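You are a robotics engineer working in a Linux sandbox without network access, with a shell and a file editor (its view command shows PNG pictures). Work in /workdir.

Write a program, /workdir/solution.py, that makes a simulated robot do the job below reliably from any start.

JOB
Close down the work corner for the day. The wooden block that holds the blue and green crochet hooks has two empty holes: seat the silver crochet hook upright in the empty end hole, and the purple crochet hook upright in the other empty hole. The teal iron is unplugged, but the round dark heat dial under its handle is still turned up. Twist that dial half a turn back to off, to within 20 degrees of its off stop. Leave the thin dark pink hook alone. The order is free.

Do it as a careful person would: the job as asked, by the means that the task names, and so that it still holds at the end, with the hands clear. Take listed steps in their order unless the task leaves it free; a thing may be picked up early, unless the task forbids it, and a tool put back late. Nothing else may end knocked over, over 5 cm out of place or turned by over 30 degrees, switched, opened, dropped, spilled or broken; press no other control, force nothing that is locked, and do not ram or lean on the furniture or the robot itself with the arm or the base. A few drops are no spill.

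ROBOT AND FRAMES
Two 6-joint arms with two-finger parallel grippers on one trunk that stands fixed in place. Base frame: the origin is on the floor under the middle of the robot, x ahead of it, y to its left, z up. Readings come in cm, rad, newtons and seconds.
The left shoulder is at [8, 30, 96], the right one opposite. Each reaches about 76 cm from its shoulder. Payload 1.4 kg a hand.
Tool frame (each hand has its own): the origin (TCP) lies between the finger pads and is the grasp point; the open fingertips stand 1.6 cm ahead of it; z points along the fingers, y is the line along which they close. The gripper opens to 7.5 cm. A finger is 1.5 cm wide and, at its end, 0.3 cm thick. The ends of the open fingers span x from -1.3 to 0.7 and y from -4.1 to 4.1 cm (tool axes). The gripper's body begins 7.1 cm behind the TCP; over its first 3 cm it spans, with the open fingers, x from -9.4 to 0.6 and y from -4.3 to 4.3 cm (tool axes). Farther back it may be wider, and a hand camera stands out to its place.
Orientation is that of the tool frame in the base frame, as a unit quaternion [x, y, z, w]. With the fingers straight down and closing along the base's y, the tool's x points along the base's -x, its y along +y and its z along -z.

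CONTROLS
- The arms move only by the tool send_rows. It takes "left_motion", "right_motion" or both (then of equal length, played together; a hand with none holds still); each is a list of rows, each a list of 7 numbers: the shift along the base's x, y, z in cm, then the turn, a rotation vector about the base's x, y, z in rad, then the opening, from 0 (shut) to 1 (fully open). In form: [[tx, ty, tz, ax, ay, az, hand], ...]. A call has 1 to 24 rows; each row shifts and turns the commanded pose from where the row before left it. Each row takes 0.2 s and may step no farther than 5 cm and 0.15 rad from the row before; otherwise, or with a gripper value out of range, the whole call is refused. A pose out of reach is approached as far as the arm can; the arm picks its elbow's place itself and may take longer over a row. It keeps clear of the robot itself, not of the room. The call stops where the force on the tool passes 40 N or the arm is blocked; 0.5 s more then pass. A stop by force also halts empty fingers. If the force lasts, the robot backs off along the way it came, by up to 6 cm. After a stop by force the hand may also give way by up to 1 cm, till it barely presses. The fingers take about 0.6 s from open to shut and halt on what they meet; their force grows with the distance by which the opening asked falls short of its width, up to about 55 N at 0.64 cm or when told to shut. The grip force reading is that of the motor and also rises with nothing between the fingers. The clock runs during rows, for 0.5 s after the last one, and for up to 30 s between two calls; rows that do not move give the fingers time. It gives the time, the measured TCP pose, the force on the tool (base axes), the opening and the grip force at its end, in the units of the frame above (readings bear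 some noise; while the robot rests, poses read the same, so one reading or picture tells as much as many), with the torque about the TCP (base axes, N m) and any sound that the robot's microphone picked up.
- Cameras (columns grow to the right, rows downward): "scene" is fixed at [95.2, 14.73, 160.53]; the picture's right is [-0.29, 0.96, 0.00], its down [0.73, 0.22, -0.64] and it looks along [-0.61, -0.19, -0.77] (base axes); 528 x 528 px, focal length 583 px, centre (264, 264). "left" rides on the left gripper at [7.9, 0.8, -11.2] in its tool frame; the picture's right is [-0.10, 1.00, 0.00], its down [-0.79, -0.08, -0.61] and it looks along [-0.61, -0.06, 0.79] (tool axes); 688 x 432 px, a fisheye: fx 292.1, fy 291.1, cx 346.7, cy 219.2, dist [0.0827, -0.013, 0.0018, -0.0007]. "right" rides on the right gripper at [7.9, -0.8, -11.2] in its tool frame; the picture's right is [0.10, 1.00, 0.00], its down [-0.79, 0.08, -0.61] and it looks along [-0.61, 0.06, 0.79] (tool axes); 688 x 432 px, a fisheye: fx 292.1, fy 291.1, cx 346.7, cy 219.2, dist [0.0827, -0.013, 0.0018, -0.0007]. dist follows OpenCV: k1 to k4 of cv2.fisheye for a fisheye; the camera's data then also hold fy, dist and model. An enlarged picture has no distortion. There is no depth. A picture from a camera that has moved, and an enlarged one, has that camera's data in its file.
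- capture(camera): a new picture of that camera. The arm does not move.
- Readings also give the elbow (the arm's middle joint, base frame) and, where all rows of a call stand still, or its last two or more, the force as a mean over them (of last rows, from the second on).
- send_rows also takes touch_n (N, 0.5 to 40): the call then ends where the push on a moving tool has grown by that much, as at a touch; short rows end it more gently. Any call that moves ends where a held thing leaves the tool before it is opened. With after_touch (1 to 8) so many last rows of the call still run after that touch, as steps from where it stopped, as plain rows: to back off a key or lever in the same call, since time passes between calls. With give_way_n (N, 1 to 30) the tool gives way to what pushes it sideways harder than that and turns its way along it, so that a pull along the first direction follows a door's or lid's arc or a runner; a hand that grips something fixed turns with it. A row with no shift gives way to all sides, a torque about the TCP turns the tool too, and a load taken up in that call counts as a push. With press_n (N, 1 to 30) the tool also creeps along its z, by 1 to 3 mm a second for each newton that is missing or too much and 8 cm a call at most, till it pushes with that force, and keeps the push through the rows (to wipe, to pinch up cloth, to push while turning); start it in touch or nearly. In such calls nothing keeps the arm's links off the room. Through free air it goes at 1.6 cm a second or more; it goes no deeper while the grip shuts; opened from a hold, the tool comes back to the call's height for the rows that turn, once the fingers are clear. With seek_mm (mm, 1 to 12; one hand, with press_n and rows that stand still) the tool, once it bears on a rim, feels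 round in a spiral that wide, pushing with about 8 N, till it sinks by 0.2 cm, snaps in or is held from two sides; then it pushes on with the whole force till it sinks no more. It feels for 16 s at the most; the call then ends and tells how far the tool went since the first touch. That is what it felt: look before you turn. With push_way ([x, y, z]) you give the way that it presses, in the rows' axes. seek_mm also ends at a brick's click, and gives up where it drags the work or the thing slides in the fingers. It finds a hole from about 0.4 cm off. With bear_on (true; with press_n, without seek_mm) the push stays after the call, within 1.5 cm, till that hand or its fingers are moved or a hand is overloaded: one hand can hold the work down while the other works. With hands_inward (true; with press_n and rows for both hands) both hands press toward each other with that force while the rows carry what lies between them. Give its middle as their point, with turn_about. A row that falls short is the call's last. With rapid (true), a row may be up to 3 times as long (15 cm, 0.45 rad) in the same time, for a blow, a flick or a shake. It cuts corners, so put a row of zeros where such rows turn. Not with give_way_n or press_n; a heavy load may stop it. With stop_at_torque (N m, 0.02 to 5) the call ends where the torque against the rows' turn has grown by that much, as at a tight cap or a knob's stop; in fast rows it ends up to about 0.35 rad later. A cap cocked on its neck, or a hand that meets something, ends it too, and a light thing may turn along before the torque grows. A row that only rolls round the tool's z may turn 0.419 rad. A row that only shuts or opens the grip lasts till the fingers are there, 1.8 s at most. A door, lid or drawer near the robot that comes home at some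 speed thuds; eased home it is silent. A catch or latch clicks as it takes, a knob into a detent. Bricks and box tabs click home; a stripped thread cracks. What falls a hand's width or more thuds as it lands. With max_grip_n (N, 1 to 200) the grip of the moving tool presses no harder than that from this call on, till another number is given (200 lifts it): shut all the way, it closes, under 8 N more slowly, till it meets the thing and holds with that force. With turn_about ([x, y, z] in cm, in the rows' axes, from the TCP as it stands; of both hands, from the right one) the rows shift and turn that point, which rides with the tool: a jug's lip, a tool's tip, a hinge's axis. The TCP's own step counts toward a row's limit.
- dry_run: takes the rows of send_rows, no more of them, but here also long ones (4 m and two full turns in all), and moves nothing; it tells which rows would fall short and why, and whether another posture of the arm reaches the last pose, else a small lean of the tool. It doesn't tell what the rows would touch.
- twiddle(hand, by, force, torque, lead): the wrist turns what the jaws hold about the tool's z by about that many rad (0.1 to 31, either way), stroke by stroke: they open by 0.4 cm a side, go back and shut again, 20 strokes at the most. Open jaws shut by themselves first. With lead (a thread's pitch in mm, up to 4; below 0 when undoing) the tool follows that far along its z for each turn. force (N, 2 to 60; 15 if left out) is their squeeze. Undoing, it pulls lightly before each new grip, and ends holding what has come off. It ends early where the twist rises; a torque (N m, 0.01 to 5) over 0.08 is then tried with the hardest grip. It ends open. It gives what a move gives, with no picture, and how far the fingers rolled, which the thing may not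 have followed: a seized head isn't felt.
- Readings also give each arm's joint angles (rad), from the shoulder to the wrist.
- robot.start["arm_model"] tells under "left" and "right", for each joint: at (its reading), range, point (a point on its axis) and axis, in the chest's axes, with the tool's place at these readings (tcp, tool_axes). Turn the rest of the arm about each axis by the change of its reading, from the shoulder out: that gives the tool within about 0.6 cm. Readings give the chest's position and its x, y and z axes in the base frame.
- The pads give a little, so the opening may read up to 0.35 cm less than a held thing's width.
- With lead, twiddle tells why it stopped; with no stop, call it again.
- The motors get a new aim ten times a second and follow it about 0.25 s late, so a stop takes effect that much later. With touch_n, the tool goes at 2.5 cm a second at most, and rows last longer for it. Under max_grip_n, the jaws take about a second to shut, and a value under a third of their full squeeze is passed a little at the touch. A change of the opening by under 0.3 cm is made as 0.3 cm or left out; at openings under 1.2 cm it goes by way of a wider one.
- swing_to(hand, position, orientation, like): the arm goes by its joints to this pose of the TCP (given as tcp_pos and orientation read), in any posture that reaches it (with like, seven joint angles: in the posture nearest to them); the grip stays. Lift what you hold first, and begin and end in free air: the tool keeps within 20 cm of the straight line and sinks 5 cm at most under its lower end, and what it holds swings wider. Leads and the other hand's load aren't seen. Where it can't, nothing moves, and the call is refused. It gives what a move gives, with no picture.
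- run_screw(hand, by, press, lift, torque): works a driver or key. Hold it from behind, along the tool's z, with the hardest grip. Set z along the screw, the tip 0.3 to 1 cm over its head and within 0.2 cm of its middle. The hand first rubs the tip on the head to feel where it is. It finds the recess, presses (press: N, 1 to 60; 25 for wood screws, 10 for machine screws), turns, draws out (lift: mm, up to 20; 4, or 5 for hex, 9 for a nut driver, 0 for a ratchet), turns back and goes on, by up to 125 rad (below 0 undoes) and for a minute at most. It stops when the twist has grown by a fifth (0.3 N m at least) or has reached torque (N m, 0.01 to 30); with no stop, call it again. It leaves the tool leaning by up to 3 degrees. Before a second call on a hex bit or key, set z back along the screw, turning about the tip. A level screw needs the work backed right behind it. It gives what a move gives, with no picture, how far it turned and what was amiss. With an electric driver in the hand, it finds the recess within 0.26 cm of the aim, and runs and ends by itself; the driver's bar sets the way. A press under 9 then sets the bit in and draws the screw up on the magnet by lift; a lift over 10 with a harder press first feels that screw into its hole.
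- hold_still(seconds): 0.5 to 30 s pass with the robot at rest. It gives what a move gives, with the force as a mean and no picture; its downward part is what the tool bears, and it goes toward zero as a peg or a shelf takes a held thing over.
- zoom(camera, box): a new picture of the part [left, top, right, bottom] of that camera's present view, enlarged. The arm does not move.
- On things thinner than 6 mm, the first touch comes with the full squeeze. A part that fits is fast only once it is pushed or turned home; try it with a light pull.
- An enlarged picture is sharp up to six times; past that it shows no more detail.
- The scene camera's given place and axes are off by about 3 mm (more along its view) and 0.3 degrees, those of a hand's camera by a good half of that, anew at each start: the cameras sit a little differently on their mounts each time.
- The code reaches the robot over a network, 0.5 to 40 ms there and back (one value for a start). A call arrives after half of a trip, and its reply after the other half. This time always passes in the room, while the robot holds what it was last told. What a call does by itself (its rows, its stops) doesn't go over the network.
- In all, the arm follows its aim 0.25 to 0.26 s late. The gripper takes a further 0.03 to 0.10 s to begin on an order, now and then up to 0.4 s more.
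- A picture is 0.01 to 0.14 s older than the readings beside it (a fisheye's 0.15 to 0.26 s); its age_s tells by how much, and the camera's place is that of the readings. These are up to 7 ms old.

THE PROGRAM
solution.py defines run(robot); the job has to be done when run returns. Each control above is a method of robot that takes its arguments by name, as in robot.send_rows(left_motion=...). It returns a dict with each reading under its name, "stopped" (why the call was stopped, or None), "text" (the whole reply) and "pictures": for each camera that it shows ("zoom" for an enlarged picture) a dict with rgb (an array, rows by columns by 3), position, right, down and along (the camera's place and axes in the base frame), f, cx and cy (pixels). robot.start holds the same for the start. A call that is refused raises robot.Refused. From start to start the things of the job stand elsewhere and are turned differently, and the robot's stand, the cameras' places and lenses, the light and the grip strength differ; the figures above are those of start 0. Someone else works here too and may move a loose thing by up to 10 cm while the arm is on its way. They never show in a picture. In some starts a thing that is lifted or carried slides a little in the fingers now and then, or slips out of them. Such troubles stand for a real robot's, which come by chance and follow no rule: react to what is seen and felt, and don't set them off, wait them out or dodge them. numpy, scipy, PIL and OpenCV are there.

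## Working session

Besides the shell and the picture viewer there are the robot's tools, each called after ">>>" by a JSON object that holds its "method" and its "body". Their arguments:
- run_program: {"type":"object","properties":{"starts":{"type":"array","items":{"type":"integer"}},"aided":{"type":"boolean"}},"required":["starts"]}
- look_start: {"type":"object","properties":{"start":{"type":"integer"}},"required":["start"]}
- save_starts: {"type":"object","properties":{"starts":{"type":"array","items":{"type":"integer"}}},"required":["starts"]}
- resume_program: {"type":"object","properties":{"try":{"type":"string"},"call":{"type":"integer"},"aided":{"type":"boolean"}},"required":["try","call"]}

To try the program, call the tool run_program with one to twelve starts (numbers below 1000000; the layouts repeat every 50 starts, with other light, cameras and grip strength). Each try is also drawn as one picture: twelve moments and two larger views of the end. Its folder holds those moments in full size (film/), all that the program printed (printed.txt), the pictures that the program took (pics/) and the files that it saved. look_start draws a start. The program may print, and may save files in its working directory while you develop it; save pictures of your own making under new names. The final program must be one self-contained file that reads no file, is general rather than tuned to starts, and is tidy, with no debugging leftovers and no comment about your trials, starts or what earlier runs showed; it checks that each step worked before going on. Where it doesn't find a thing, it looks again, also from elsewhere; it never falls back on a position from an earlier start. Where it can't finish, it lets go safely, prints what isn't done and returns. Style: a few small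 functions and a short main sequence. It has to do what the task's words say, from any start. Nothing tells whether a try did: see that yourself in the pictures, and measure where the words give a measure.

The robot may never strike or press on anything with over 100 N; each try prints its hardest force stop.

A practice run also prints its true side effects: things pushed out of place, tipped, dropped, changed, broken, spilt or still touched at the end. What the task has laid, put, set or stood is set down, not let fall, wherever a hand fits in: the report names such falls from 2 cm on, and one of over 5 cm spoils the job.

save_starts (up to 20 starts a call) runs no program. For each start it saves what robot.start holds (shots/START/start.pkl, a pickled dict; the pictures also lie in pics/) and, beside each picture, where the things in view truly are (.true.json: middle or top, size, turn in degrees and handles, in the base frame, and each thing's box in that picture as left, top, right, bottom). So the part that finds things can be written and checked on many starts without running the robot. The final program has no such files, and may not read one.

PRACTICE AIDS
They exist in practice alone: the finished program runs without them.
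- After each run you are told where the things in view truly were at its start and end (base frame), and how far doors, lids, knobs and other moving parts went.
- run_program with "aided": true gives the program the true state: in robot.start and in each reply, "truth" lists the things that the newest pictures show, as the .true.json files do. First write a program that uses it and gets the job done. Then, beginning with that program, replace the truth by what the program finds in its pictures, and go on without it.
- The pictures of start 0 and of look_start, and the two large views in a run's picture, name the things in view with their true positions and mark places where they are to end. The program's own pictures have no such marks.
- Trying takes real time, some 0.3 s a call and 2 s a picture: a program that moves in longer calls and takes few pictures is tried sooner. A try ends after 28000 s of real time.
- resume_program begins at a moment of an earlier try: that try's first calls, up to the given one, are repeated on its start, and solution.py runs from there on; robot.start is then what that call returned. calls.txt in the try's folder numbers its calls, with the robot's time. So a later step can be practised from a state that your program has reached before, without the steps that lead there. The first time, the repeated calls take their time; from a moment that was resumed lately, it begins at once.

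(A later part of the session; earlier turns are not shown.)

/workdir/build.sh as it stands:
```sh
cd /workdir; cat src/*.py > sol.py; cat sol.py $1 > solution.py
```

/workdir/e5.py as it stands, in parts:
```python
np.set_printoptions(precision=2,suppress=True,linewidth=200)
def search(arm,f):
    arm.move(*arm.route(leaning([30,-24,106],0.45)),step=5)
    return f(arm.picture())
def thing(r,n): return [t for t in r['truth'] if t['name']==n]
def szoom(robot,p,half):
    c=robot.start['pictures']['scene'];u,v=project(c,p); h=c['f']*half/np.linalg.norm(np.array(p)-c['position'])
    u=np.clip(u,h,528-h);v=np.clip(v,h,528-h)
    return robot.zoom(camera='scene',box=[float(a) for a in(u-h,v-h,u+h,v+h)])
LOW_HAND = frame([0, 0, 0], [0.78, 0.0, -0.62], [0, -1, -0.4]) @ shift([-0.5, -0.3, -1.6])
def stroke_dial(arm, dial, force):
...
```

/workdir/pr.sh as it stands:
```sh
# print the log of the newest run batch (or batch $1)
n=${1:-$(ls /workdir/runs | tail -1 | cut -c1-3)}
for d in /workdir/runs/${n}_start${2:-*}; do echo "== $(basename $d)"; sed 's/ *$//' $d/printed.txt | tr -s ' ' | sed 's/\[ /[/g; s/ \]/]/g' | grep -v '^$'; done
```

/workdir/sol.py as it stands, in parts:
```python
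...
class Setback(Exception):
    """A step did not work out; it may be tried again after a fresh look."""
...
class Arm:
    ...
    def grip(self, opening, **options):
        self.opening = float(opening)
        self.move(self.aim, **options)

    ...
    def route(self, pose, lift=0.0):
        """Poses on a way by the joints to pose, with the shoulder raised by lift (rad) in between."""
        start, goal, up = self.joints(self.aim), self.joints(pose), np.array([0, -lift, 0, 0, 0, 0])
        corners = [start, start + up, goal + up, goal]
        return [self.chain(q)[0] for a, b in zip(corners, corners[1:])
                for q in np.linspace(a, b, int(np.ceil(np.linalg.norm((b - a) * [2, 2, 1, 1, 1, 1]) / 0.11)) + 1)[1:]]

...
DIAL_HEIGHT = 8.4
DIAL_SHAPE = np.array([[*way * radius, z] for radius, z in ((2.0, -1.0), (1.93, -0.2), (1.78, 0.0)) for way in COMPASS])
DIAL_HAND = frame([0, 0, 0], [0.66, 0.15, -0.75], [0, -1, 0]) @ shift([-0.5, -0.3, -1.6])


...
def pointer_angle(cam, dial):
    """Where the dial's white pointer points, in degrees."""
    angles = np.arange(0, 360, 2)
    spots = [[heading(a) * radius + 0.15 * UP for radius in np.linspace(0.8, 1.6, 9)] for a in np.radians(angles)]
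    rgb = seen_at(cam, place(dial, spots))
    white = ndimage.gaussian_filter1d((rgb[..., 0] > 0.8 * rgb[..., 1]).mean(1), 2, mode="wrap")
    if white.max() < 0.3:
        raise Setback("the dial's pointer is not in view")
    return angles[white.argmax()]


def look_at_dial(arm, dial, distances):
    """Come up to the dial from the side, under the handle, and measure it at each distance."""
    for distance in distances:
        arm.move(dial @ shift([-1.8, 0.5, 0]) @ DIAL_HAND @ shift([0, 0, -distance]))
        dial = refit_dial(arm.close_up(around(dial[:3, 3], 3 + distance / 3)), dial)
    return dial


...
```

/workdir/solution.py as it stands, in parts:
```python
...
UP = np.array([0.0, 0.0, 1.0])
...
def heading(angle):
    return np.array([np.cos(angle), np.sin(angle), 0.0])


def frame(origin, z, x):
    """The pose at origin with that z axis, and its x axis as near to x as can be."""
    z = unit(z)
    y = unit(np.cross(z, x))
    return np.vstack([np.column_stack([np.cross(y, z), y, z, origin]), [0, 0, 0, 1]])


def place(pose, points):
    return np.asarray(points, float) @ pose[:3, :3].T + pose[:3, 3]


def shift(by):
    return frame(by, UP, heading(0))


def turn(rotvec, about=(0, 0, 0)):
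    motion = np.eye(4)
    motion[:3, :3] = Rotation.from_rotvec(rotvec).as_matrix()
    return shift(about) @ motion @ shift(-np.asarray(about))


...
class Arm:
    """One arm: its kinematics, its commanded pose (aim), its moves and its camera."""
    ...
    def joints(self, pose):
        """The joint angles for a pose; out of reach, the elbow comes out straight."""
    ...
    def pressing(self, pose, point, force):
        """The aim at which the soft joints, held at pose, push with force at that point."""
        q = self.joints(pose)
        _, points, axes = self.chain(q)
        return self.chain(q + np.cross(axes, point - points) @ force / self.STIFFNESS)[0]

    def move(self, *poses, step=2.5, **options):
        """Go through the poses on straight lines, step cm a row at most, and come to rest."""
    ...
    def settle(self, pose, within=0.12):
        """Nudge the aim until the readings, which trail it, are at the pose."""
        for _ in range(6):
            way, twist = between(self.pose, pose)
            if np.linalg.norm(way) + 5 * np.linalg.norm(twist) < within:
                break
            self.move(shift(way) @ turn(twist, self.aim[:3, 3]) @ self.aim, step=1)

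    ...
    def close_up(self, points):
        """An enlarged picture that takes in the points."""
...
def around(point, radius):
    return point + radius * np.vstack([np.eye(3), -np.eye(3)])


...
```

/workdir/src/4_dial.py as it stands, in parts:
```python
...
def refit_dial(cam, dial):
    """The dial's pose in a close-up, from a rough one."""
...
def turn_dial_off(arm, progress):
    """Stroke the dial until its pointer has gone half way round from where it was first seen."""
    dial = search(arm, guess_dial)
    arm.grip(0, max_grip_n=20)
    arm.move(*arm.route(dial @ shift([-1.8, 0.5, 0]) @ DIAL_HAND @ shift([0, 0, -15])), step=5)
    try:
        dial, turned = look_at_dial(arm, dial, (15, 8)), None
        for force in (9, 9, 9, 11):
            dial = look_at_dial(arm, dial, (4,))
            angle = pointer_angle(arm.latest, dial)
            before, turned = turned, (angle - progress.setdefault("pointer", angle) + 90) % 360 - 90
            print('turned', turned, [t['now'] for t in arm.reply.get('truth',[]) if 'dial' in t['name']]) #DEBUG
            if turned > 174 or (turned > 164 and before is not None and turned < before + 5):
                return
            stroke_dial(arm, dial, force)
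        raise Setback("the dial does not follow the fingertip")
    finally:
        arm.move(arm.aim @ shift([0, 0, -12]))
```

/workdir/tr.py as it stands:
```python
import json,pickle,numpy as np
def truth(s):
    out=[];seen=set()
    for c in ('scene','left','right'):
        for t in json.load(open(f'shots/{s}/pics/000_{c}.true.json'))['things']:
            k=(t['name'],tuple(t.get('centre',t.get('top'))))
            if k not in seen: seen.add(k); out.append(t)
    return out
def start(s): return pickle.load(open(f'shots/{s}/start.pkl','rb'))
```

View /workdir/my/a.png

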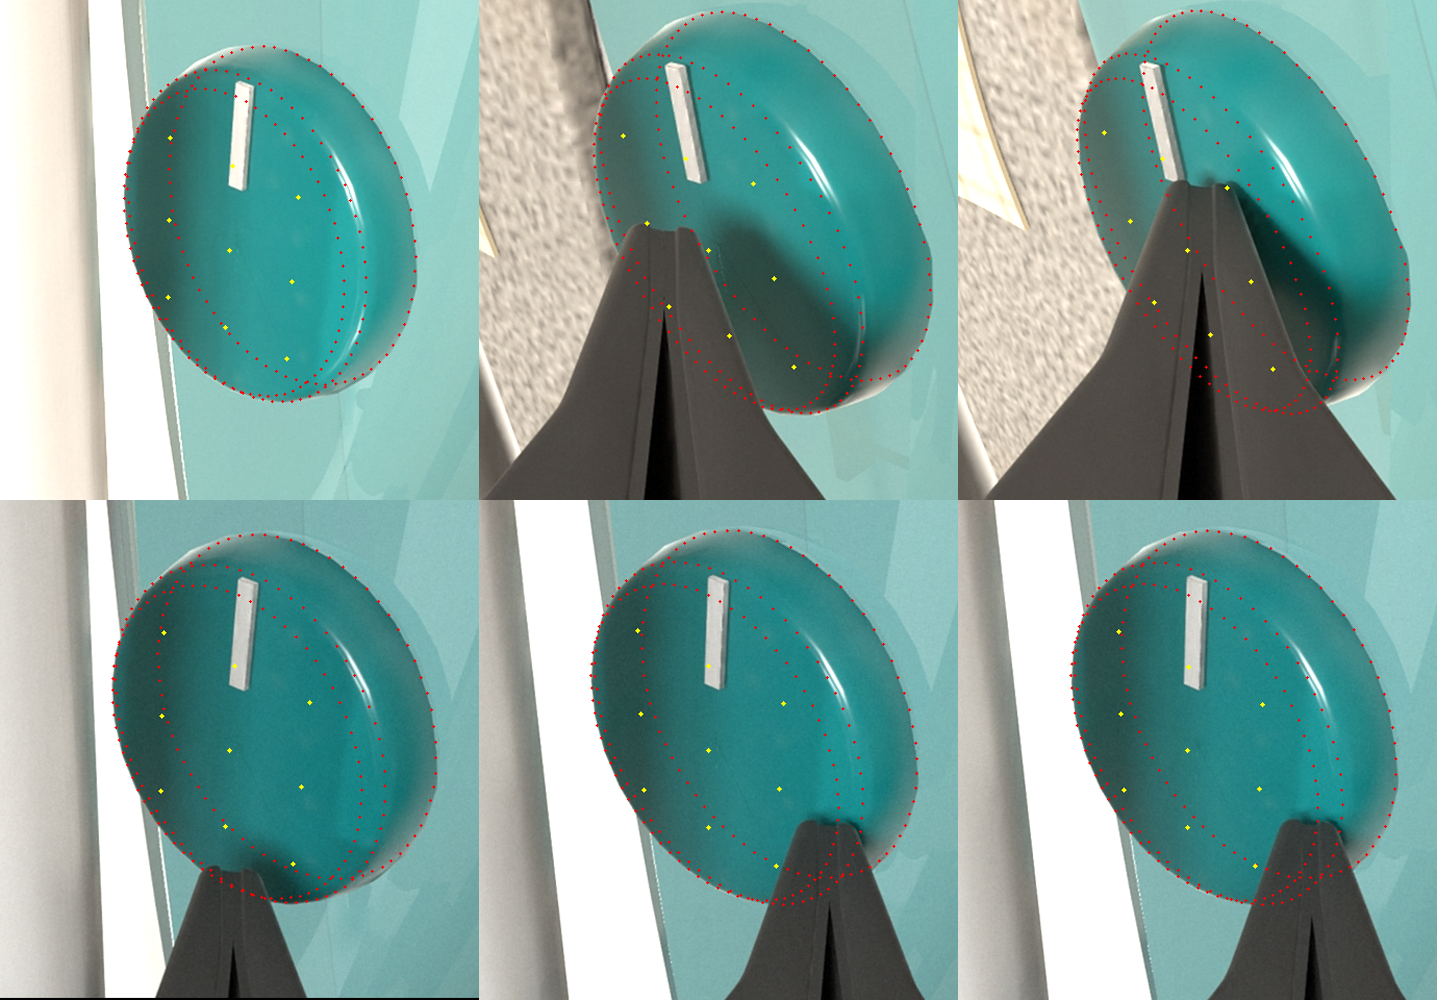

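```bash
cd /workdir && python3 - <<'E'
s=open('e5.py').read()
a=s.index('LOW_HAND ='); b=s.index('def run')
s=s[:a]+'''LOW_HAND = frame([0, 0, 0], heading(0.35) - 0.5 * UP, heading(0.35 - np.pi / 2)) @ turn(0.26 * UP) @ shift([-0.5, -0.3, -1.6])
def stroke_dial(arm, dial, force):
    force=3
    def fingertip(degrees, height, down=0.0, ahead=0):
        point = 1.4 * heading(np.radians(degrees)) + [ahead, 0, height]
        return arm.pressing(dial @ shift(point) @ LOW_HAND, place(dial, point), -down * dial[:3, 2])
    def show(n,pic=False):
        t=thing(arm.reply,'iron heat dial')[0];d=dial
        print(n,'aim',place(np.linalg.inv(dial)@arm.aim,[.5,.3,1.6]),'tip',place(np.linalg.inv(dial)@arm.pose,[.5,.3,1.6]),arm.reply['right_wrist_force'],t['now'],t['centre'][:2],end=' ')
        if pic:
            try: d=refit_dial(arm.close_up(around(dial[:3,3],4)),dial); print('seen',place(np.linalg.inv(d)@arm.pose,[.5,.3,1.6]),d[:2,2],end='')
            except Setback: pass
        print(); return d
    arm.move(fingertip(235, 0.6), step=1);arm.settle(fingertip(235, 0.6));show('above',1)
    arm.move(fingertip(235,-0.7), fingertip(235,-0.7, force), step=0.4);show('pressed')
    for a in (250,275,300,315):
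        arm.move(fingertip(a,-0.7, force,0.6), step=0.4);show(a)
    szoom(arm.robot,dial[:3,3],9)
    arm.move(fingertip(315,-0.3),fingertip(235, 0.7), step=1)
'''+s[b:]
open('e5.py','w').write(s)
E
sed -i 's/for force in (9, 9, 9, 11)/for force in (9, 9, 9)/' src/4_dial.py
sh build.sh e5.py; cat > t.py <<'E'
from solution import *
import tr
class Rb: start=tr.start(0)
R=Arm(Rb,'right')
print(LOW_HAND)
for x in (43,53):
  for y in (-27.5,-17.5): print(R.joints(shift([x-1,y-1,82.4])@LOW_HAND),R.joints(shift([x-1,y-1,82.4])@LOW_HAND@shift([0,0,-5])))
E
python3 t.py
```

```text
[[ 0.22 -0.49  0.84 -1.31]
 [-0.95  0.09  0.31 -0.05]
 [-0.23 -0.86 -0.45  1.09]
 [ 0.    0.    0.    1.  ]]
[ 0.02  0.37  2.95 -1.26  0.29 -1.46] [-0.07  0.06  3.1  -1.09  0.37 -1.51]
[ 0.49  0.4   2.85 -1.21 -0.12 -1.25] [ 0.52  0.14  3.02 -1.12 -0.15 -1.23]
[ 0.01  0.5   2.54 -0.98  0.3  -1.47] [-0.04  0.3   2.71 -0.94  0.35 -1.49]
[ 0.34  0.54  2.46 -0.97  0.01 -1.32] [ 0.34  0.34  2.65 -0.96  0.01 -1.32]
```

>>> {"method": "run_program", "body": {"starts": [24,11], "aided": true}}

```text
start 24: the program ran to its end; ended at 70 s after 57 calls; force stops 0; side effects: none; picture: runs/016_start24/film.png
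truly, at the start (base frame, cm): iron heat dial middle [48.0, -27.5, 81.9], turned to 180.0 degrees (shut 0.0, open 270.0); crochet hook middle [43.2, 4.8, 74.4], turned -63.0 degrees; fourth hook slot top [57.0, 4.0, 75.0], turned -90.0 degrees; crochet hook middle [52.2, 27.7, 74.4], turned 126.0 degrees; third hook slot top [57.0, 8.0, 75.0], turned -90.0 degrees; iron middle [48.0, -26.0, 81.6], turned -90.0 degrees; yarn scale tare button middle [38.4, 38.5, 75.9], slid to -0.0 (shut 0.0, open 0.2); yarn scale middle [47.0, 44.0, 74.9], turned -90.0 degrees; crochet hook middle [57.0, 16.0, 82.5], turned 9.0 degrees; crochet hook middle [56.5, 12.5, 82.4], turned 136.0 degrees; hook stand middle [57.0, 10.0, 76.7], turned -90.0 degrees; bead bowl middle [68.0, 26.0, 76.6], turned -90.0 degrees; granny square middle [70.0, 42.0, 74.3], its own corners [[62.1, 45.0, 74.3], [67.0, 34.1, 74.3], [77.9, 39.0, 74.3], [73.0, 49.9, 74.3]], 100% lying open; cotton lining middle [74.5, -30.4, 75.3], its own corners [[64.6, -19.7, 75.3], [63.5, -39.1, 75.3], [83.1, -40.4, 75.7], [84.3, -21.0, 75.3]], 100% lying open; felt pressing mat middle [74.0, -24.5, 74.6], turned -90.0 degrees; crochet hook middle [73.0, 8.0, 74.2], turned -90.0 degrees
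truly, at the end (base frame, cm): iron heat dial middle [49.5, -27.5, 81.9], turned to 25.3 degrees (shut 0.0, open 270.0); crochet hook middle [43.2, 4.8, 74.4], turned -63.0 degrees; fourth hook slot top [57.0, 4.0, 75.0], turned -90.0 degrees; crochet hook middle [52.2, 27.7, 74.4], turned 126.0 degrees; third hook slot top [57.0, 8.0, 75.0], turned -90.0 degrees; iron middle [49.5, -26.0, 81.6], turned -91.0 degrees; yarn scale tare button middle [38.4, 38.5, 75.9], slid to -0.0 (shut 0.0, open 0.2); crochet hook middle [57.0, 16.0, 82.5], turned 9.0 degrees; yarn scale middle [47.0, 44.0, 74.9], turned -90.0 degrees; crochet hook middle [56.5, 12.5, 82.4], turned 136.0 degrees; hook stand middle [57.0, 10.0, 76.7], turned -90.0 degrees; bead bowl middle [68.0, 26.0, 76.6], turned -90.0 degrees; cotton lining middle [74.5, -30.4, 75.3], its own corners [[64.6, -19.7, 75.3], [63.5, -39.1, 75.3], [83.1, -40.4, 75.7], [84.3, -21.0, 75.3]], 100% lying open; felt pressing mat middle [74.0, -24.5, 74.6], turned -90.0 degrees; granny square middle [70.0, 42.0, 74.3], its own corners [[62.1, 45.0, 74.3], [67.0, 34.1, 74.3], [77.9, 39.0, 74.3], [73.0, 49.9, 74.3]], 100% lying open
truly, parts that move: iron heat dial turns from 0 (shut) to 270 (open) degrees: 180 at the start, 24.5 to 180 on the way, 25.3 at the end; yarn scale tare button slides from 0 (shut) to 2 (open) mm: -0 at the start, -0 to -0 on the way, -0 at the end

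start 11: the program ran to its end; ended at 67 s after 52 calls; force stops 0; side effects: none; picture: runs/016_start11/film.png
truly, at the start (base frame, cm): iron heat dial middle [43.0, -17.5, 81.9], turned to 180.0 degrees (shut 0.0, open 270.0); crochet hook middle [35.1, 16.7, 74.4], turned -127.0 degrees; fourth hook slot top [52.0, 14.0, 75.0], turned -90.0 degrees; crochet hook middle [37.3, 37.7, 74.4], turned 41.0 degrees; third hook slot top [52.0, 18.0, 75.0], turned -90.0 degrees; crochet hook middle [52.0, 26.0, 82.5], turned 9.0 degrees; crochet hook middle [51.5, 22.5, 82.4], turned 136.0 degrees; iron middle [43.0, -16.0, 81.6], turned -90.0 degrees; hook stand middle [52.0, 20.0, 76.7], turned -90.0 degrees; yarn scale tare button middle [33.4, 48.5, 75.9], slid to -0.0 (shut 0.0, open 0.2); bead bowl middle [63.0, 36.0, 76.6], turned -90.0 degrees; yarn scale middle [42.0, 54.0, 74.9], turned -90.0 degrees; cotton lining middle [69.5, -20.4, 75.3], its own corners [[59.6, -9.7, 75.3], [58.5, -29.1, 75.3], [78.1, -30.4, 75.7], [79.3, -11.0, 75.3]], 100% lying open; crochet hook middle [68.0, 18.0, 74.2], turned -90.0 degrees; felt pressing mat middle [69.0, -14.5, 74.6], turned -90.0 degrees; granny square middle [65.0, 52.0, 74.3], its own corners [[57.1, 55.0, 74.3], [62.0, 44.1, 74.3], [72.9, 49.0, 74.3], [68.0, 59.9, 74.3]], 100% lying open
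truly, at the end (base frame, cm): iron heat dial middle [43.0, -17.5, 81.9], turned to 107.4 degrees (shut 0.0, open 270.0); crochet hook middle [35.1, 16.7, 74.4], turned -127.0 degrees; fourth hook slot top [52.0, 14.0, 75.0], turned -90.0 degrees; crochet hook middle [37.3, 37.7, 74.4], turned 41.0 degrees; iron middle [43.0, -16.0, 81.6], turned -90.0 degrees; crochet hook middle [52.0, 26.0, 82.5], turned 9.0 degrees; crochet hook middle [51.5, 22.5, 82.4], turned 136.0 degrees; hook stand middle [52.0, 20.0, 76.7], turned -90.0 degrees; yarn scale tare button middle [33.4, 48.5, 75.9], slid to -0.0 (shut 0.0, open 0.2); yarn scale middle [42.0, 54.0, 74.9], turned -90.0 degrees; bead bowl middle [63.0, 36.0, 76.6], turned -90.0 degrees; crochet hook middle [68.0, 18.0, 74.2], turned -90.0 degrees; cotton lining middle [69.5, -20.4, 75.3], its own corners [[59.6, -9.7, 75.3], [58.5, -29.1, 75.3], [78.1, -30.4, 75.7], [79.3, -11.0, 75.3]], 100% lying open; felt pressing mat middle [69.0, -14.5, 74.6], turned -90.0 degrees; granny square middle [65.0, 52.0, 74.3], its own corners [[57.1, 55.0, 74.3], [62.0, 44.1, 74.3], [72.9, 49.0, 74.3], [68.0, 59.9, 74.3]], 100% lying open; lid middle [80.0, 31.0, 83.4], turned -90.0 degrees
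truly, parts that move: iron heat dial turns from 0 (shut) to 270 (open) degrees: 180 at the start, 107.4 to 180 on the way, 107.4 at the end; yarn scale tare button slides from 0 (shut) to 2 (open) mm: -0 at the start, -0 to -0 on the way, -0 at the end
```

```bash
cd /workdir && sh pr.sh
```

```text
== 016_start11
turned 0 [180.0]
above aim [-0.83 -1.2 0.42] tip [-0.81 -1.14 0.54] [0.8, 1.1, 0.6] 180.0 [43.0, -17.5] seen [-0.95 -1.19 0.73] [0.06 0.09]
pressed aim [-2.05 -1.74 -2.81] tip [-0.84 -1.41 -0.69] [-1.7, -0.4, 3.8] 179.9 [43.0, -17.5]
250 aim [-1.17 -1.89 -2.87] tip [-0.09 -1.8 -0.68] [-2.4, -0.1, 3.5] 179.6 [43.0, -17.5]
275 aim [-0.59 -1.96 -2.9] tip [0.59 -1.95 -0.65] [-2.5, -0.6, 3.5] 179.6 [43.0, -17.5]
300 aim [-0.02 -1.78 -2.93] tip [1.03 -1.77 -0.6] [-3.4, -1.8, 3.8] 169.5 [43.0, -17.5]
315 aim [0.27 -1.56 -2.94] tip [1.4 -1.59 -0.56] [-2.1, -1.0, 3.8] 157.2 [43.0, -17.5]
turned 22 [156.2]
above aim [-0.86 -1.15 0.4] tip [-0.76 -1.14 0.66] [-0.5, 1.4, 2.3] 156.2 [43.0, -17.5] seen [-0.97 -1.07 0.93] [0.06 0.09]
pressed aim [-2.05 -1.74 -2.8] tip [-0.84 -1.14 -0.59] [-0.2, -0.2, 1.1] 156.1 [43.0, -17.5]
250 aim [-1.16 -1.89 -2.86] tip [-0.08 -1.8 -0.69] [-2.7, -0.4, 4.3] 155.3 [43.0, -17.5]
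275 aim [-0.58 -1.96 -2.9] tip [0.44 -1.93 -0.68] [-2.5, -1.1, 4.8] 155.3 [43.0, -17.5]
300 aim [-0.01 -1.78 -2.92] tip [1.15 -1.66 -0.58] [-2.1, -0.9, 3.9] 143.8 [43.0, -17.5]
315 aim [0.28 -1.56 -2.94] tip [1.48 -1.42 -0.56] [-1.5, -0.4, 5.3] 131.6 [43.0, -17.5]
turned 48 [131.7]
above aim [-0.66 -1.05 0.79] tip [-0.91 -1.33 0.36] [-0.1, 0.6, -2.6] 131.7 [43.0, -17.5] seen [-1.14 -1.22 0.63] [0.06 0.09]
pressed aim [-2.04 -1.74 -2.8] tip [-0.76 -1.26 -0.64] [0.0, 1.1, 2.6] 131.7 [43.0, -17.5]
250 aim [-1.16 -1.89 -2.86] tip [-0.19 -1.9 -0.74] [-2.8, -0.7, 4.4] 130.3 [43.0, -17.5]
275 aim [-0.58 -1.96 -2.9] tip [0.48 -1.93 -0.7] [-2.0, -0.5, 5.2] 129.4 [43.0, -17.5]
300 aim [-0.01 -1.78 -2.93] tip [1.12 -1.73 -0.63] [-1.6, 0.1, 3.9] 121.1 [43.0, -17.5]
315 aim [0.28 -1.56 -2.94] tip [1.51 -1.52 -0.58] [-2.0, -0.1, 4.5] 108.0 [43.0, -17.5]
the dial does not follow the fingertip
== 016_start24
turned 0 [180.0]
above aim [-0.63 -1.11 0.71] tip [-0.81 -1.17 0.71] [-1.5, 0.5, 1.5] 180.0 [48.0, -27.5] seen [-0.12 -0.61 0.35] [-0.05 0.07]
pressed aim [-2.41 -1.3 -3.1] tip [-0.54 -1.16 -0.02] [-1.9, 2.0, 3.7] 165.8 [48.0, -27.5]
250 aim [-1.5 -1.45 -3.14] tip [-0.02 -1.03 -0.05] [-7.4, 1.3, 8.2] 128.9 [48.0, -27.5]
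275 aim [-0.91 -1.53 -3.17] tip [0.5 -1.03 -0.08] [-7.2, 1.3, 9.2] 123.3 [48.0, -27.5]
300 aim [-0.34 -1.35 -3.19] tip [1.01 -0.99 -0.1] [-8.5, 0.5, 8.4] 121.1 [48.3, -27.5]
315 aim [-0.05 -1.14 -3.21] tip [1.37 -0.92 -0.14] [-8.0, 0.4, 8.1] 120.4 [48.6, -27.5]
turned 58 [121.6]
above aim [-1.12 -1.11 0.02] tip [-0.76 -1.12 0.64] [1.1, 0.9, 4.5] 121.6 [48.6, -27.5] seen [0.02 -0.4 0.67] [-0.05 0.06]
pressed aim [-2.41 -1.3 -3.12] tip [-0.61 -1.11 -0.15] [-2.1, 0.9, 5.0] 116.8 [48.6, -27.5]
250 aim [-1.5 -1.46 -3.16] tip [-0.27 -1.15 -0.17] [-5.5, 1.7, 5.5] 100.8 [48.7, -27.5]
275 aim [-0.91 -1.53 -3.19] tip [0.33 -1.16 -0.19] [-6.5, 0.8, 7.8] 89.2 [48.8, -27.5]
300 aim [-0.34 -1.36 -3.21] tip [0.86 -1.07 -0.23] [-6.4, 0.4, 8.2] 89.2 [49.0, -27.5]
315 aim [-0.05 -1.14 -3.23] tip [1.16 -0.98 -0.22] [-5.8, 0.1, 7.2] 89.3 [49.0, -27.5]
turned 94 [90.3]
above aim [-0.67 -1.11 0.45] tip [-0.77 -1.18 0.67] [-2.2, -1.4, 1.2] 90.3 [49.0, -27.5] seen [-0.08 -0.65 0.44] [-0.05 0.07]
pressed aim [-2.42 -1.3 -3.14] tip [-0.66 -1.35 -0.13] [0.3, 0.7, 4.4] 84.0 [49.1, -27.5]
250 aim [-1.51 -1.46 -3.18] tip [-0.19 -1.21 -0.19] [-5.4, 0.4, 6.8] 39.3 [49.1, -27.5]
275 aim [-0.92 -1.53 -3.21] tip [0.27 -1.18 -0.22] [-6.5, 0.3, 7.4] 29.0 [49.2, -27.5]
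300 aim [-0.35 -1.35 -3.24] tip [0.93 -1.1 -0.24] [-5.7, 0.1, 6.4] 24.5 [49.3, -27.5]
315 aim [-0.06 -1.14 -3.25] tip [1.16 -1.04 -0.24] [-8.9, -0.7, 7.8] 24.6 [49.4, -27.5]
the dial does not follow the fingertip
```

```bash
cd /workdir && python3 - <<'E'
p='src/4_dial.py'; s=open(p).read()
s=s.replace('DIAL_HAND = frame([0, 0, 0], [0.66, 0.15, -0.75], [0, -1, 0]) @ shift([-0.5, -0.3, -1.6])\n','FINGER_CORNER = np.array([0.5, 0.3, 1.6])\n')
s=s.replace('((2.0, -1.0), (1.93, -0.2), (1.78, 0.0))','((2.0, -0.8), (1.93, 0.0), (1.78, 0.2))')
s=s.replace('heading(a) * radius + 0.15 * UP for radius in np.linspace(0.8, 1.6, 9)','heading(a) * radius + 0.1 * UP for radius in np.linspace(0.7, 1.5, 9)')
a=s.index('def look_at_dial')
s=s[:a]+'''def reaching_under(dial, point, pitch=0.5):
    """The hand lying on its side under the handle, a corner of its shut fingers at that point of the dial."""
    slant = frame(point, np.cos(pitch) * heading(0.28) - np.sin(pitch) * UP, heading(0.28 - np.pi / 2))
    return dial @ slant @ turn(0.26 * UP) @ shift(-FINGER_CORNER)


def look_at_dial(arm, dial, point, pitch=0.5):
    arm.move(reaching_under(dial, point, pitch))
    return refit_dial(arm.close_up(around(dial[:3, 3], 3 + np.linalg.norm(point) / 3)), dial)


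def stroke_dial(arm, dial, degrees, force):
    """Bear on the dial near its rim with a fingertip and push it counter-clockwise by about that much."""
    def fingertip(angle, height, down=0.0, lead=0.0):
        point = 1.45 * heading(np.radians(230 + angle)) + lead * heading(np.radians(320 + angle)) + height * UP
        return arm.pressing(reaching_under(dial, point), place(dial, point), -down * dial[:3, 2])

    arm.move(fingertip(0, 0.7), step=1)
    arm.settle(fingertip(0, 0.7), 0.2)
    arm.move(fingertip(0, -0.5), fingertip(0, -0.5, force), step=0.5)
    dbg_dial('pressed', arm, dial) #DEBUG
    arm.move(*(fingertip(angle, -0.5, force, 0.9) for angle in np.linspace(0, degrees, 6)), step=0.4)
    dbg_dial('pushed', arm, dial) #DEBUG
    touching = arm.pose
    arm.move(touching, shift(UP) @ touching, step=1)


def turn_dial_off(arm, progress):
    """Stroke the dial until its pointer has gone half way round from where it was first seen."""
    dial, turned = search(arm, guess_dial), -90
    arm.grip(0, max_grip_n=20)
    arm.move(*arm.route(reaching_under(dial, [-12, -3, 11], 0.85)), step=5)
    try:
        dial = look_at_dial(arm, dial, [-12, -3, 11], 0.85)
        dial = look_at_dial(arm, dial, [-5, -1.5, 4], 0.65)
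        for force in (5, 5, 5, 6, 6, 7, 7, 8, 8):
            dial = look_at_dial(arm, dial, [-1.8, -1, 2])
            angle = pointer_angle(arm.latest, dial)
            before, turned = turned, (angle - progress.setdefault("pointer", angle) + 90) % 360 - 90
            dbg_dial(f'turned {turned}', arm, dial) #DEBUG
            if turned > 174 or 164 < turned < before + 5:
                return
            stroke_dial(arm, dial, min(190 - turned, 75), force)
        raise Setback("the dial does not follow the fingertip")
    finally:
        arm.move(reaching_under(dial, [-12, -3, 11], 0.85))


'''
open(p,'w').write(s)
s=open('e5.py').read()
a=s.index('LOW_HAND ='); b=s.index('def run')
s=s[:a]+s[b:]
open('e5.py','w').write(s)
open('dbg.py','w').write('''
np.set_printoptions(precision=2,suppress=True,linewidth=200)
def things(r,n): return [t for t in r.get('truth',[]) if t['name']==n]
def dbg_dial(n,arm,dial):
    print(n,'tip',place(np.linalg.inv(dial)@arm.pose,FINGER_CORNER),arm.reply['right_wrist_force'],[(t['now'],t['centre'][:2]) for t in things(arm.reply,'iron heat dial')])
''')
open('build.sh','w').write('cd /workdir; cat src/*.py dbg.py > sol.py; cat sol.py $1 > solution.py\n')
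E
sh build.sh e5.py; cat > t.py <<'E'
from solution import *
import tr
class Rb: start=tr.start(0)
R=Arm(Rb,'right')
for x in (43,53):
  for y in (-27.5,-17.5): d=shift([x,y,82.4]);print(R.joints(reaching_under(d,[-1.8,-1,2])),R.joints(reaching_under(d,[-5,-1.5,4],.65)),R.joints(reaching_under(d,[-12,-3,11],.85)))
E
python3 t.py
```

```text
[ 0.09  0.13  2.95 -1.    0.17 -1.4 ] [ 0.09 -0.3   2.91 -0.38  0.15 -1.42] [ 0.07 -0.79  2.63  0.59  0.14 -1.47]
[ 0.55  0.21  2.83 -0.95 -0.23 -1.18] [ 0.58 -0.13  2.79 -0.41 -0.24 -1.12] [ 0.69 -0.57  2.56  0.48 -0.27 -1.  ]
[ 0.06  0.37  2.55 -0.83  0.19 -1.42] [ 0.06  0.12  2.54 -0.43  0.18 -1.45] [ 0.04 -0.29  2.41  0.32  0.16 -1.49]
[ 0.38  0.42  2.46 -0.8  -0.09 -1.26] [ 0.4   0.2   2.45 -0.42 -0.09 -1.24] [ 0.44 -0.19  2.33  0.29 -0.1  -1.19]
```

>>> {"method": "run_program", "body": {"starts": [24,11,27,0], "aided": true}}

```text
start 24: the program ran to its end; ended at 61 s after 38 calls; force stops 0; side effects: none; picture: runs/017_start24/film.png
truly, at the start (base frame, cm): iron heat dial middle [48.0, -27.5, 81.9], turned to 180.0 degrees (shut 0.0, open 270.0); crochet hook middle [43.2, 4.8, 74.4], turned -63.0 degrees; fourth hook slot top [57.0, 4.0, 75.0], turned -90.0 degrees; crochet hook middle [52.2, 27.7, 74.4], turned 126.0 degrees; third hook slot top [57.0, 8.0, 75.0], turned -90.0 degrees; iron middle [48.0, -26.0, 81.6], turned -90.0 degrees; yarn scale tare button middle [38.4, 38.5, 75.9], slid to -0.0 (shut 0.0, open 0.2); yarn scale middle [47.0, 44.0, 74.9], turned -90.0 degrees; crochet hook middle [57.0, 16.0, 82.5], turned 9.0 degrees; crochet hook middle [56.5, 12.5, 82.4], turned 136.0 degrees; hook stand middle [57.0, 10.0, 76.7], turned -90.0 degrees; bead bowl middle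 [68.0, 26.0, 76.6], turned -90.0 degrees; granny square middle [70.0, 42.0, 74.3], its own corners [[62.1, 45.0, 74.3], [67.0, 34.1, 74.3], [77.9, 39.0, 74.3], [73.0, 49.9, 74.3]], 100% lying open; cotton lining middle [74.5, -30.4, 75.3], its own corners [[64.6, -19.7, 75.3], [63.5, -39.1, 75.3], [83.1, -40.4, 75.7], [84.3, -21.0, 75.3]], 100% lying open; felt pressing mat middle [74.0, -24.5, 74.6], turned -90.0 degrees; crochet hook middle [73.0, 8.0, 74.2], turned -90.0 degrees
truly, at the end (base frame, cm): iron heat dial middle [48.3, -27.5, 81.9], turned to 0.6 degrees (shut 0.0, open 270.0); crochet hook middle [43.2, 4.8, 74.4], turned -63.0 degrees; fourth hook slot top [57.0, 4.0, 75.0], turned -90.0 degrees; crochet hook middle [52.2, 27.7, 74.4], turned 126.0 degrees; third hook slot top [57.0, 8.0, 75.0], turned -90.0 degrees; iron middle [48.3, -26.0, 81.6], turned -91.0 degrees; yarn scale tare button middle [38.4, 38.5, 75.9], slid to -0.0 (shut 0.0, open 0.2); crochet hook middle [57.0, 16.0, 82.5], turned 9.0 degrees; yarn scale middle [47.0, 44.0, 74.9], turned -90.0 degrees; crochet hook middle [56.5, 12.5, 82.4], turned 136.0 degrees; hook stand middle [57.0, 10.0, 76.7], turned -90.0 degrees; bead bowl middle [68.0, 26.0, 76.6], turned -90.0 degrees; granny square middle [70.0, 42.0, 74.3], its own corners [[62.1, 45.0, 74.3], [67.0, 34.1, 74.3], [77.9, 39.0, 74.3], [73.0, 49.9, 74.3]], 100% lying open; cotton lining middle [74.5, -30.4, 75.3], its own corners [[64.6, -19.7, 75.3], [63.5, -39.1, 75.3], [83.1, -40.4, 75.7], [84.3, -21.0, 75.3]], 100% lying open; felt pressing mat middle [74.0, -24.5, 74.6], turned -90.0 degrees
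truly, parts that move: iron heat dial turns from 0 (shut) to 270 (open) degrees: 180 at the start, -0 to 180 on the way, 0.6 at the end; yarn scale tare button slides from 0 (shut) to 2 (open) mm: -0 at the start, -0 to -0 on the way, -0 at the end

start 11: the program ran to its end; ended at 92 s after 55 calls; force stops 0; side effects: none; picture: runs/017_start11/film.png
truly, at the start (base frame, cm): iron heat dial middle [43.0, -17.5, 81.9], turned to 180.0 degrees (shut 0.0, open 270.0); crochet hook middle [35.1, 16.7, 74.4], turned -127.0 degrees; fourth hook slot top [52.0, 14.0, 75.0], turned -90.0 degrees; crochet hook middle [37.3, 37.7, 74.4], turned 41.0 degrees; third hook slot top [52.0, 18.0, 75.0], turned -90.0 degrees; crochet hook middle [52.0, 26.0, 82.5], turned 9.0 degrees; crochet hook middle [51.5, 22.5, 82.4], turned 136.0 degrees; iron middle [43.0, -16.0, 81.6], turned -90.0 degrees; hook stand middle [52.0, 20.0, 76.7], turned -90.0 degrees; yarn scale tare button middle [33.4, 48.5, 75.9], slid to -0.0 (shut 0.0, open 0.2); bead bowl middle [63.0, 36.0, 76.6], turned -90.0 degrees; yarn scale middle [42.0, 54.0, 74.9], turned -90.0 degrees; cotton lining middle [69.5, -20.4, 75.3], its own corners [[59.6, -9.7, 75.3], [58.5, -29.1, 75.3], [78.1, -30.4, 75.7], [79.3, -11.0, 75.3]], 100% lying open; crochet hook middle [68.0, 18.0, 74.2], turned -90.0 degrees; felt pressing mat middle [69.0, -14.5, 74.6], turned -90.0 degrees; granny square middle [65.0, 52.0, 74.3], its own corners [[57.1, 55.0, 74.3], [62.0, 44.1, 74.3], [72.9, 49.0, 74.3], [68.0, 59.9, 74.3]], 100% lying open
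truly, at the end (base frame, cm): iron heat dial middle [44.1, -17.6, 81.9], turned to 0.0 degrees (shut 0.0, open 270.0); crochet hook middle [35.1, 16.7, 74.4], turned -127.0 degrees; fourth hook slot top [52.0, 14.0, 75.0], turned -90.0 degrees; crochet hook middle [37.3, 37.7, 74.4], turned 41.0 degrees; crochet hook middle [52.0, 26.0, 82.5], turned 9.0 degrees; crochet hook middle [51.5, 22.5, 82.4], turned 136.0 degrees; iron middle [44.0, -16.1, 81.6], turned -88.0 degrees; hook stand middle [52.0, 20.0, 76.7], turned -90.0 degrees; yarn scale tare button middle [33.4, 48.5, 75.9], slid to -0.0 (shut 0.0, open 0.2); yarn scale middle [42.0, 54.0, 74.9], turned -90.0 degrees; bead bowl middle [63.0, 36.0, 76.6], turned -90.0 degrees; crochet hook middle [68.0, 18.0, 74.2], turned -90.0 degrees; granny square middle [65.0, 52.0, 74.3], its own corners [[57.1, 55.0, 74.3], [62.0, 44.1, 74.3], [72.9, 49.0, 74.3], [68.0, 59.9, 74.3]], 100% lying open; cotton lining middle [69.5, -20.4, 75.3], its own corners [[59.6, -9.7, 75.3], [58.5, -29.1, 75.3], [78.1, -30.4, 75.7], [79.3, -11.0, 75.3]], 100% lying open; felt pressing mat middle [69.0, -14.5, 74.6], turned -90.0 degrees; lid middle [80.0, 31.0, 83.4], turned -90.0 degrees
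truly, parts that move: iron heat dial turns from 0 (shut) to 270 (open) degrees: 180 at the start, 0 to 180 on the way, 0 at the end; yarn scale tare button slides from 0 (shut) to 2 (open) mm: -0 at the start, -0 to -0 on the way, -0 at the end

start 27: the program ran to its end; ended at 57 s after 33 calls; force stops 0; side effects: none; picture: runs/017_start27/film.png
truly, at the start (base frame, cm): iron heat dial middle [43.0, -27.5, 81.9], turned to 180.0 degrees (shut 0.0, open 270.0); crochet hook middle [39.1, -1.0, 74.4], turned -29.0 degrees; fourth hook slot top [52.0, 4.0, 75.0], turned -90.0 degrees; crochet hook middle [42.0, 25.6, 74.4], turned 13.0 degrees; third hook slot top [52.0, 8.0, 75.0], turned -90.0 degrees; iron middle [43.0, -26.0, 81.6], turned -90.0 degrees; yarn scale tare button middle [33.4, 38.5, 75.9], slid to -0.0 (shut 0.0, open 0.2); crochet hook middle [52.0, 16.0, 82.5], turned 9.0 degrees; yarn scale middle [42.0, 44.0, 74.9], turned -90.0 degrees; crochet hook middle [51.5, 12.5, 82.4], turned 136.0 degrees; hook stand middle [52.0, 10.0, 76.7], turned -90.0 degrees; bead bowl middle [63.0, 26.0, 76.6], turned -90.0 degrees; granny square middle [65.0, 42.0, 74.3], its own corners [[57.1, 45.0, 74.3], [62.0, 34.1, 74.3], [72.9, 39.0, 74.3], [68.0, 49.9, 74.3]], 100% lying open; cotton lining middle [69.5, -30.4, 75.3], its own corners [[59.6, -19.7, 75.3], [58.5, -39.1, 75.3], [78.1, -40.4, 75.7], [79.3, -21.0, 75.3]], 100% lying open; felt pressing mat middle [69.0, -24.5, 74.6], turned -90.0 degrees; crochet hook middle [68.0, 8.0, 74.2], turned -90.0 degrees
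truly, at the end (base frame, cm): iron heat dial middle [43.1, -27.5, 81.9], turned to 0.3 degrees (shut 0.0, open 270.0); crochet hook middle [39.1, -1.0, 74.4], turned -29.0 degrees; crochet hook middle [42.0, 25.6, 74.4], turned 13.0 degrees; iron middle [43.1, -26.0, 81.6], turned -90.0 degrees; yarn scale tare button middle [33.4, 38.5, 75.9], slid to -0.0 (shut 0.0, open 0.2); crochet hook middle [52.0, 16.0, 82.5], turned 9.0 degrees; crochet hook middle [51.5, 12.5, 82.4], turned 136.0 degrees; yarn scale middle [42.0, 44.0, 74.9], turned -90.0 degrees; hook stand middle [52.0, 10.0, 76.7], turned -90.0 degrees; bead bowl middle [63.0, 26.0, 76.6], turned -90.0 degrees; granny square middle [65.0, 42.0, 74.3], its own corners [[57.1, 45.0, 74.3], [62.0, 34.1, 74.3], [72.9, 39.0, 74.3], [68.0, 49.9, 74.3]], 100% lying open; crochet hook middle [68.0, 8.0, 74.2], turned -90.0 degrees; cotton lining middle [69.5, -30.4, 75.3], its own corners [[59.6, -19.7, 75.3], [58.5, -39.1, 75.3], [78.1, -40.4, 75.7], [79.3, -21.0, 75.3]], 100% lying open; felt pressing mat middle [69.0, -24.5, 74.6], turned -90.0 degrees
truly, parts that move: iron heat dial turns from 0 (shut) to 270 (open) degrees: 180 at the start, -0 to 180 on the way, 0.3 at the end; yarn scale tare button slides from 0 (shut) to 2 (open) mm: -0 at the start, -0 to -0 on the way, -0 at the end

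start 0: the program ran to its end; ended at 76 s after 47 calls; force stops 0; side effects: none; picture: runs/017_start0/film.png
truly, at the start (base frame, cm): iron heat dial middle [53.0, -22.5, 81.9], turned to 180.0 degrees (shut 0.0, open 270.0); crochet hook middle [44.7, 8.7, 74.4], turned -13.0 degrees; fourth hook slot top [62.0, 9.0, 75.0], turned -90.0 degrees; crochet hook middle [49.5, 27.6, 74.4], turned 111.0 degrees; third hook slot top [62.0, 13.0, 75.0], turned -90.0 degrees; yarn scale tare button middle [43.4, 43.5, 75.9], slid to -0.0 (shut 0.0, open 0.2); iron middle [53.0, -21.0, 81.6], turned -90.0 degrees; crochet hook middle [62.0, 21.0, 82.5], turned 9.0 degrees; crochet hook middle [61.5, 17.5, 82.4], turned 136.0 degrees; yarn scale middle [52.0, 49.0, 74.9], turned -90.0 degrees; hook stand middle [62.0, 15.0, 76.7], turned -90.0 degrees; bead bowl middle [73.0, 31.0, 76.6], turned -90.0 degrees; granny square middle [75.0, 47.0, 74.3], its own corners [[67.1, 50.0, 74.3], [72.0, 39.1, 74.3], [82.9, 44.0, 74.3], [78.0, 54.9, 74.3]], 100% lying open; cotton lining middle [79.5, -25.4, 75.3], its own corners [[69.6, -14.7, 75.3], [68.5, -34.1, 75.3], [88.1, -35.4, 75.7], [89.3, -16.0, 75.3]], 100% lying open; felt pressing mat middle [79.0, -19.5, 74.6], turned -90.0 degrees; crochet hook middle [78.0, 13.0, 74.2], turned -90.0 degrees
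truly, at the end (base frame, cm): iron heat dial middle [53.0, -22.5, 81.9], turned to 0.3 degrees (shut 0.0, open 270.0); crochet hook middle [44.7, 8.7, 74.4], turned -13.0 degrees; fourth hook slot top [62.0, 9.0, 75.0], turned -90.0 degrees; crochet hook middle [49.5, 27.6, 74.4], turned 111.0 degrees; third hook slot top [62.0, 13.0, 75.0], turned -90.0 degrees; iron middle [53.0, -21.0, 81.6], turned -90.0 degrees; yarn scale tare button middle [43.4, 43.5, 75.9], slid to -0.0 (shut 0.0, open 0.2); crochet hook middle [62.0, 21.0, 82.5], turned 9.0 degrees; crochet hook middle [61.5, 17.5, 82.4], turned 136.0 degrees; yarn scale middle [52.0, 49.0, 74.9], turned -90.0 degrees; hook stand middle [62.0, 15.0, 76.7], turned -90.0 degrees; bead bowl middle [73.0, 31.0, 76.6], turned -90.0 degrees; cotton lining middle [79.5, -25.4, 75.3], its own corners [[69.6, -14.7, 75.3], [68.5, -34.1, 75.3], [88.1, -35.4, 75.7], [89.3, -16.0, 75.3]], 100% lying open; felt pressing mat middle [79.0, -19.5, 74.6], turned -90.0 degrees
truly, parts that move: iron heat dial turns from 0 (shut) to 270 (open) degrees: 180 at the start, 0 to 180 on the way, 0.3 at the end; yarn scale tare button slides from 0 (shut) to 2 (open) mm: -0 at the start, -0 to -0 on the way, -0 at the end
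```

```bash
cd /workdir && sh pr.sh
```

```text
== 017_start0
turned 0 tip [-1.59 -0.9 2.58] [-0.5, 0.5, 1.9] [(180.0, [53.0, -22.5])]
pressed tip [-1.02 -1.56 -0.5] [-1.2, -0.5, 5.1] [(179.8, [53.0, -22.5])]
pushed tip [1.39 -1.65 -0.5] [-3.8, -3.3, 6.3] [(143.5, [53.0, -22.5])]
turned 40 tip [-1.59 -1.23 1.75] [2.5, -0.3, -2.1] [(146.3, [53.0, -22.5])]
pressed tip [-0.87 -1.03 -0.36] [-1.3, -0.2, 7.3] [(145.3, [53.0, -22.5])]
pushed tip [1.33 -0.78 -0.28] [-5.4, -1.2, 8.3] [(63.1, [53.0, -22.5])]
turned 120 tip [-1.54 -0.99 1.77] [2.5, 0.6, -1.9] [(65.6, [53.0, -22.5])]
pressed tip [-0.89 -1.12 -0.39] [-0.1, -0.1, 5.9] [(62.8, [53.0, -22.5])]
pushed tip [1.37 -1.15 -0.36] [-5.7, -1.4, 7.8] [(0.0, [53.0, -22.5])]
turned 170 tip [-1.48 -0.79 1.85] [3.8, 1.1, -4.1] [(0.4, [53.0, -22.5])]
pressed tip [-1.06 -1.71 -0.66] [-0.8, -1.6, 5.3] [(0.2, [53.0, -22.5])]
pushed tip [0.1 -2.45 -0.69] [-2.8, 0.1, 6.9] [(-0.0, [53.0, -22.5])]
turned 170 tip [-1.67 -0.97 1.9] [3.1, 0.5, -2.5] [(0.3, [53.0, -22.5])]
== 017_start11
turned 0 tip [-1.88 -1.04 2.25] [-2.2, -0.7, 3.7] [(180.0, [43.0, -17.5])]
pressed tip [-1. -1.53 -0.33] [1.1, 0.2, 5.1] [(179.9, [43.0, -17.5])]
pushed tip [1.46 -1.72 -0.22] [-1.6, -2.3, 6.4] [(148.6, [43.0, -17.5])]
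turned 36 tip [-1.71 -1.14 1.97] [2.5, 1.4, -2.0] [(149.2, [43.0, -17.5])]
pressed tip [-1.04 -1.58 -0.38] [-0.4, -0.9, 4.6] [(147.2, [43.0, -17.5])]
pushed tip [1.49 -1.76 -0.31] [-3.6, -3.0, 7.5] [(96.1, [43.0, -17.5])]
turned 98 tip [-1.5 -0.76 2.21] [1.1, 1.0, -2.5] [(89.6, [43.0, -17.5])]
pressed tip [-0.93 -1.77 -0.43] [0.6, 0.5, 2.1] [(89.8, [43.0, -17.5])]
pushed tip [1.48 -1.82 -0.35] [-1.1, -2.3, 6.9] [(58.8, [43.0, -17.5])]
turned 124 tip [-1.59 -0.84 2.15] [3.2, 1.3, -3.0] [(59.6, [43.0, -17.5])]
pressed tip [-1.05 -1.71 -0.52] [-1.4, -0.7, 6.6] [(58.6, [43.0, -17.5])]
pushed tip [0.56 -2.91 -1.15] [-6.0, -3.1, 8.7] [(16.0, [43.2, -17.5])]
turned 158 tip [-1.93 -1.09 2.01] [2.4, 1.9, -2.7] [(13.8, [43.2, -17.5])]
pressed tip [-1.07 -1.95 -0.5] [-0.7, 0.6, 5.1] [(12.4, [43.2, -17.5])]
pushed tip [-0.16 -2.91 -1.08] [-4.5, -1.1, 9.0] [(0.0, [43.3, -17.5])]
turned 170 tip [-1.49 -1.02 2.23] [3.0, 1.0, -1.8] [(0.0, [43.3, -17.5])]
pressed tip [-1.03 -1.38 -0.45] [-1.2, -0.3, 6.3] [(-0.0, [43.3, -17.5])]
pushed tip [-0.3 -1.64 -0.48] [-8.5, 1.3, 12.2] [(-0.0, [44.0, -17.6])]
turned 172 tip [-2.26 -0.87 2.26] [2.5, 0.0, -1.8] [(0.0, [44.1, -17.6])]
== 017_start24
turned 0 tip [-1.32 -0.65 2.63] [-0.3, 0.5, 3.2] [(180.0, [48.0, -27.5])]
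pressed tip [-0.85 -1.17 -0.24] [0.5, 1.8, 3.9] [(177.0, [48.0, -27.5])]
pushed tip [1.19 -0.74 -0.4] [-7.9, -1.4, 8.7] [(87.6, [48.1, -27.5])]
turned 96 tip [-1.84 -1.33 1.68] [3.3, -0.6, -3.1] [(90.3, [48.1, -27.5])]
pressed tip [-0.83 -1.06 -0.5] [1.1, -0.5, 4.8] [(89.2, [48.1, -27.5])]
pushed tip [1.07 -0.94 -0.64] [-7.3, -0.9, 8.0] [(-0.0, [48.2, -27.5])]
turned 168 tip [-1.85 -0.86 1.71] [0.8, 1.2, -2.3] [(0.6, [48.2, -27.5])]
pressed tip [-0.92 -1.02 -0.44] [-0.5, -0.1, 5.8] [(0.2, [48.2, -27.5])]
pushed tip [0.09 -1.46 -0.55] [-4.3, 0.6, 8.3] [(-0.0, [48.3, -27.5])]
turned 168 tip [-1.58 -0.94 2.] [2.9, -0.5, -3.9] [(0.6, [48.3, -27.5])]
== 017_start27
turned 0 tip [-1.31 -0.52 2.39] [0.3, 1.6, 1.5] [(180.0, [43.0, -27.5])]
pressed tip [-0.86 -1.08 -0.4] [-0.4, -0.4, 4.0] [(178.1, [43.0, -27.5])]
pushed tip [1.27 -0.81 -0.44] [-5.8, -2.2, 7.5] [(94.6, [43.0, -27.5])]
turned 98 tip [-1.51 -1. 1.97] [3.4, -0.3, -2.5] [(89.6, [43.0, -27.5])]
pressed tip [-0.79 -1.02 -0.41] [-0.2, 0.4, 4.0] [(87.5, [43.0, -27.5])]
pushed tip [1.27 -0.86 -0.5] [-7.0, -1.1, 10.0] [(-0.0, [43.0, -27.5])]
turned 170 tip [-1.57 -0.85 2.09] [4.5, 1.7, -3.8] [(0.6, [43.0, -27.5])]
pressed tip [-0.96 -0.87 -0.49] [-0.4, 0.3, 2.6] [(0.5, [43.0, -27.5])]
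pushed tip [0.04 -1.41 -0.53] [-5.1, 1.1, 6.7] [(-0.0, [43.1, -27.5])]
turned 170 tip [-1.44 -0.73 2.3] [2.3, -1.0, -0.6] [(0.3, [43.1, -27.5])]
```

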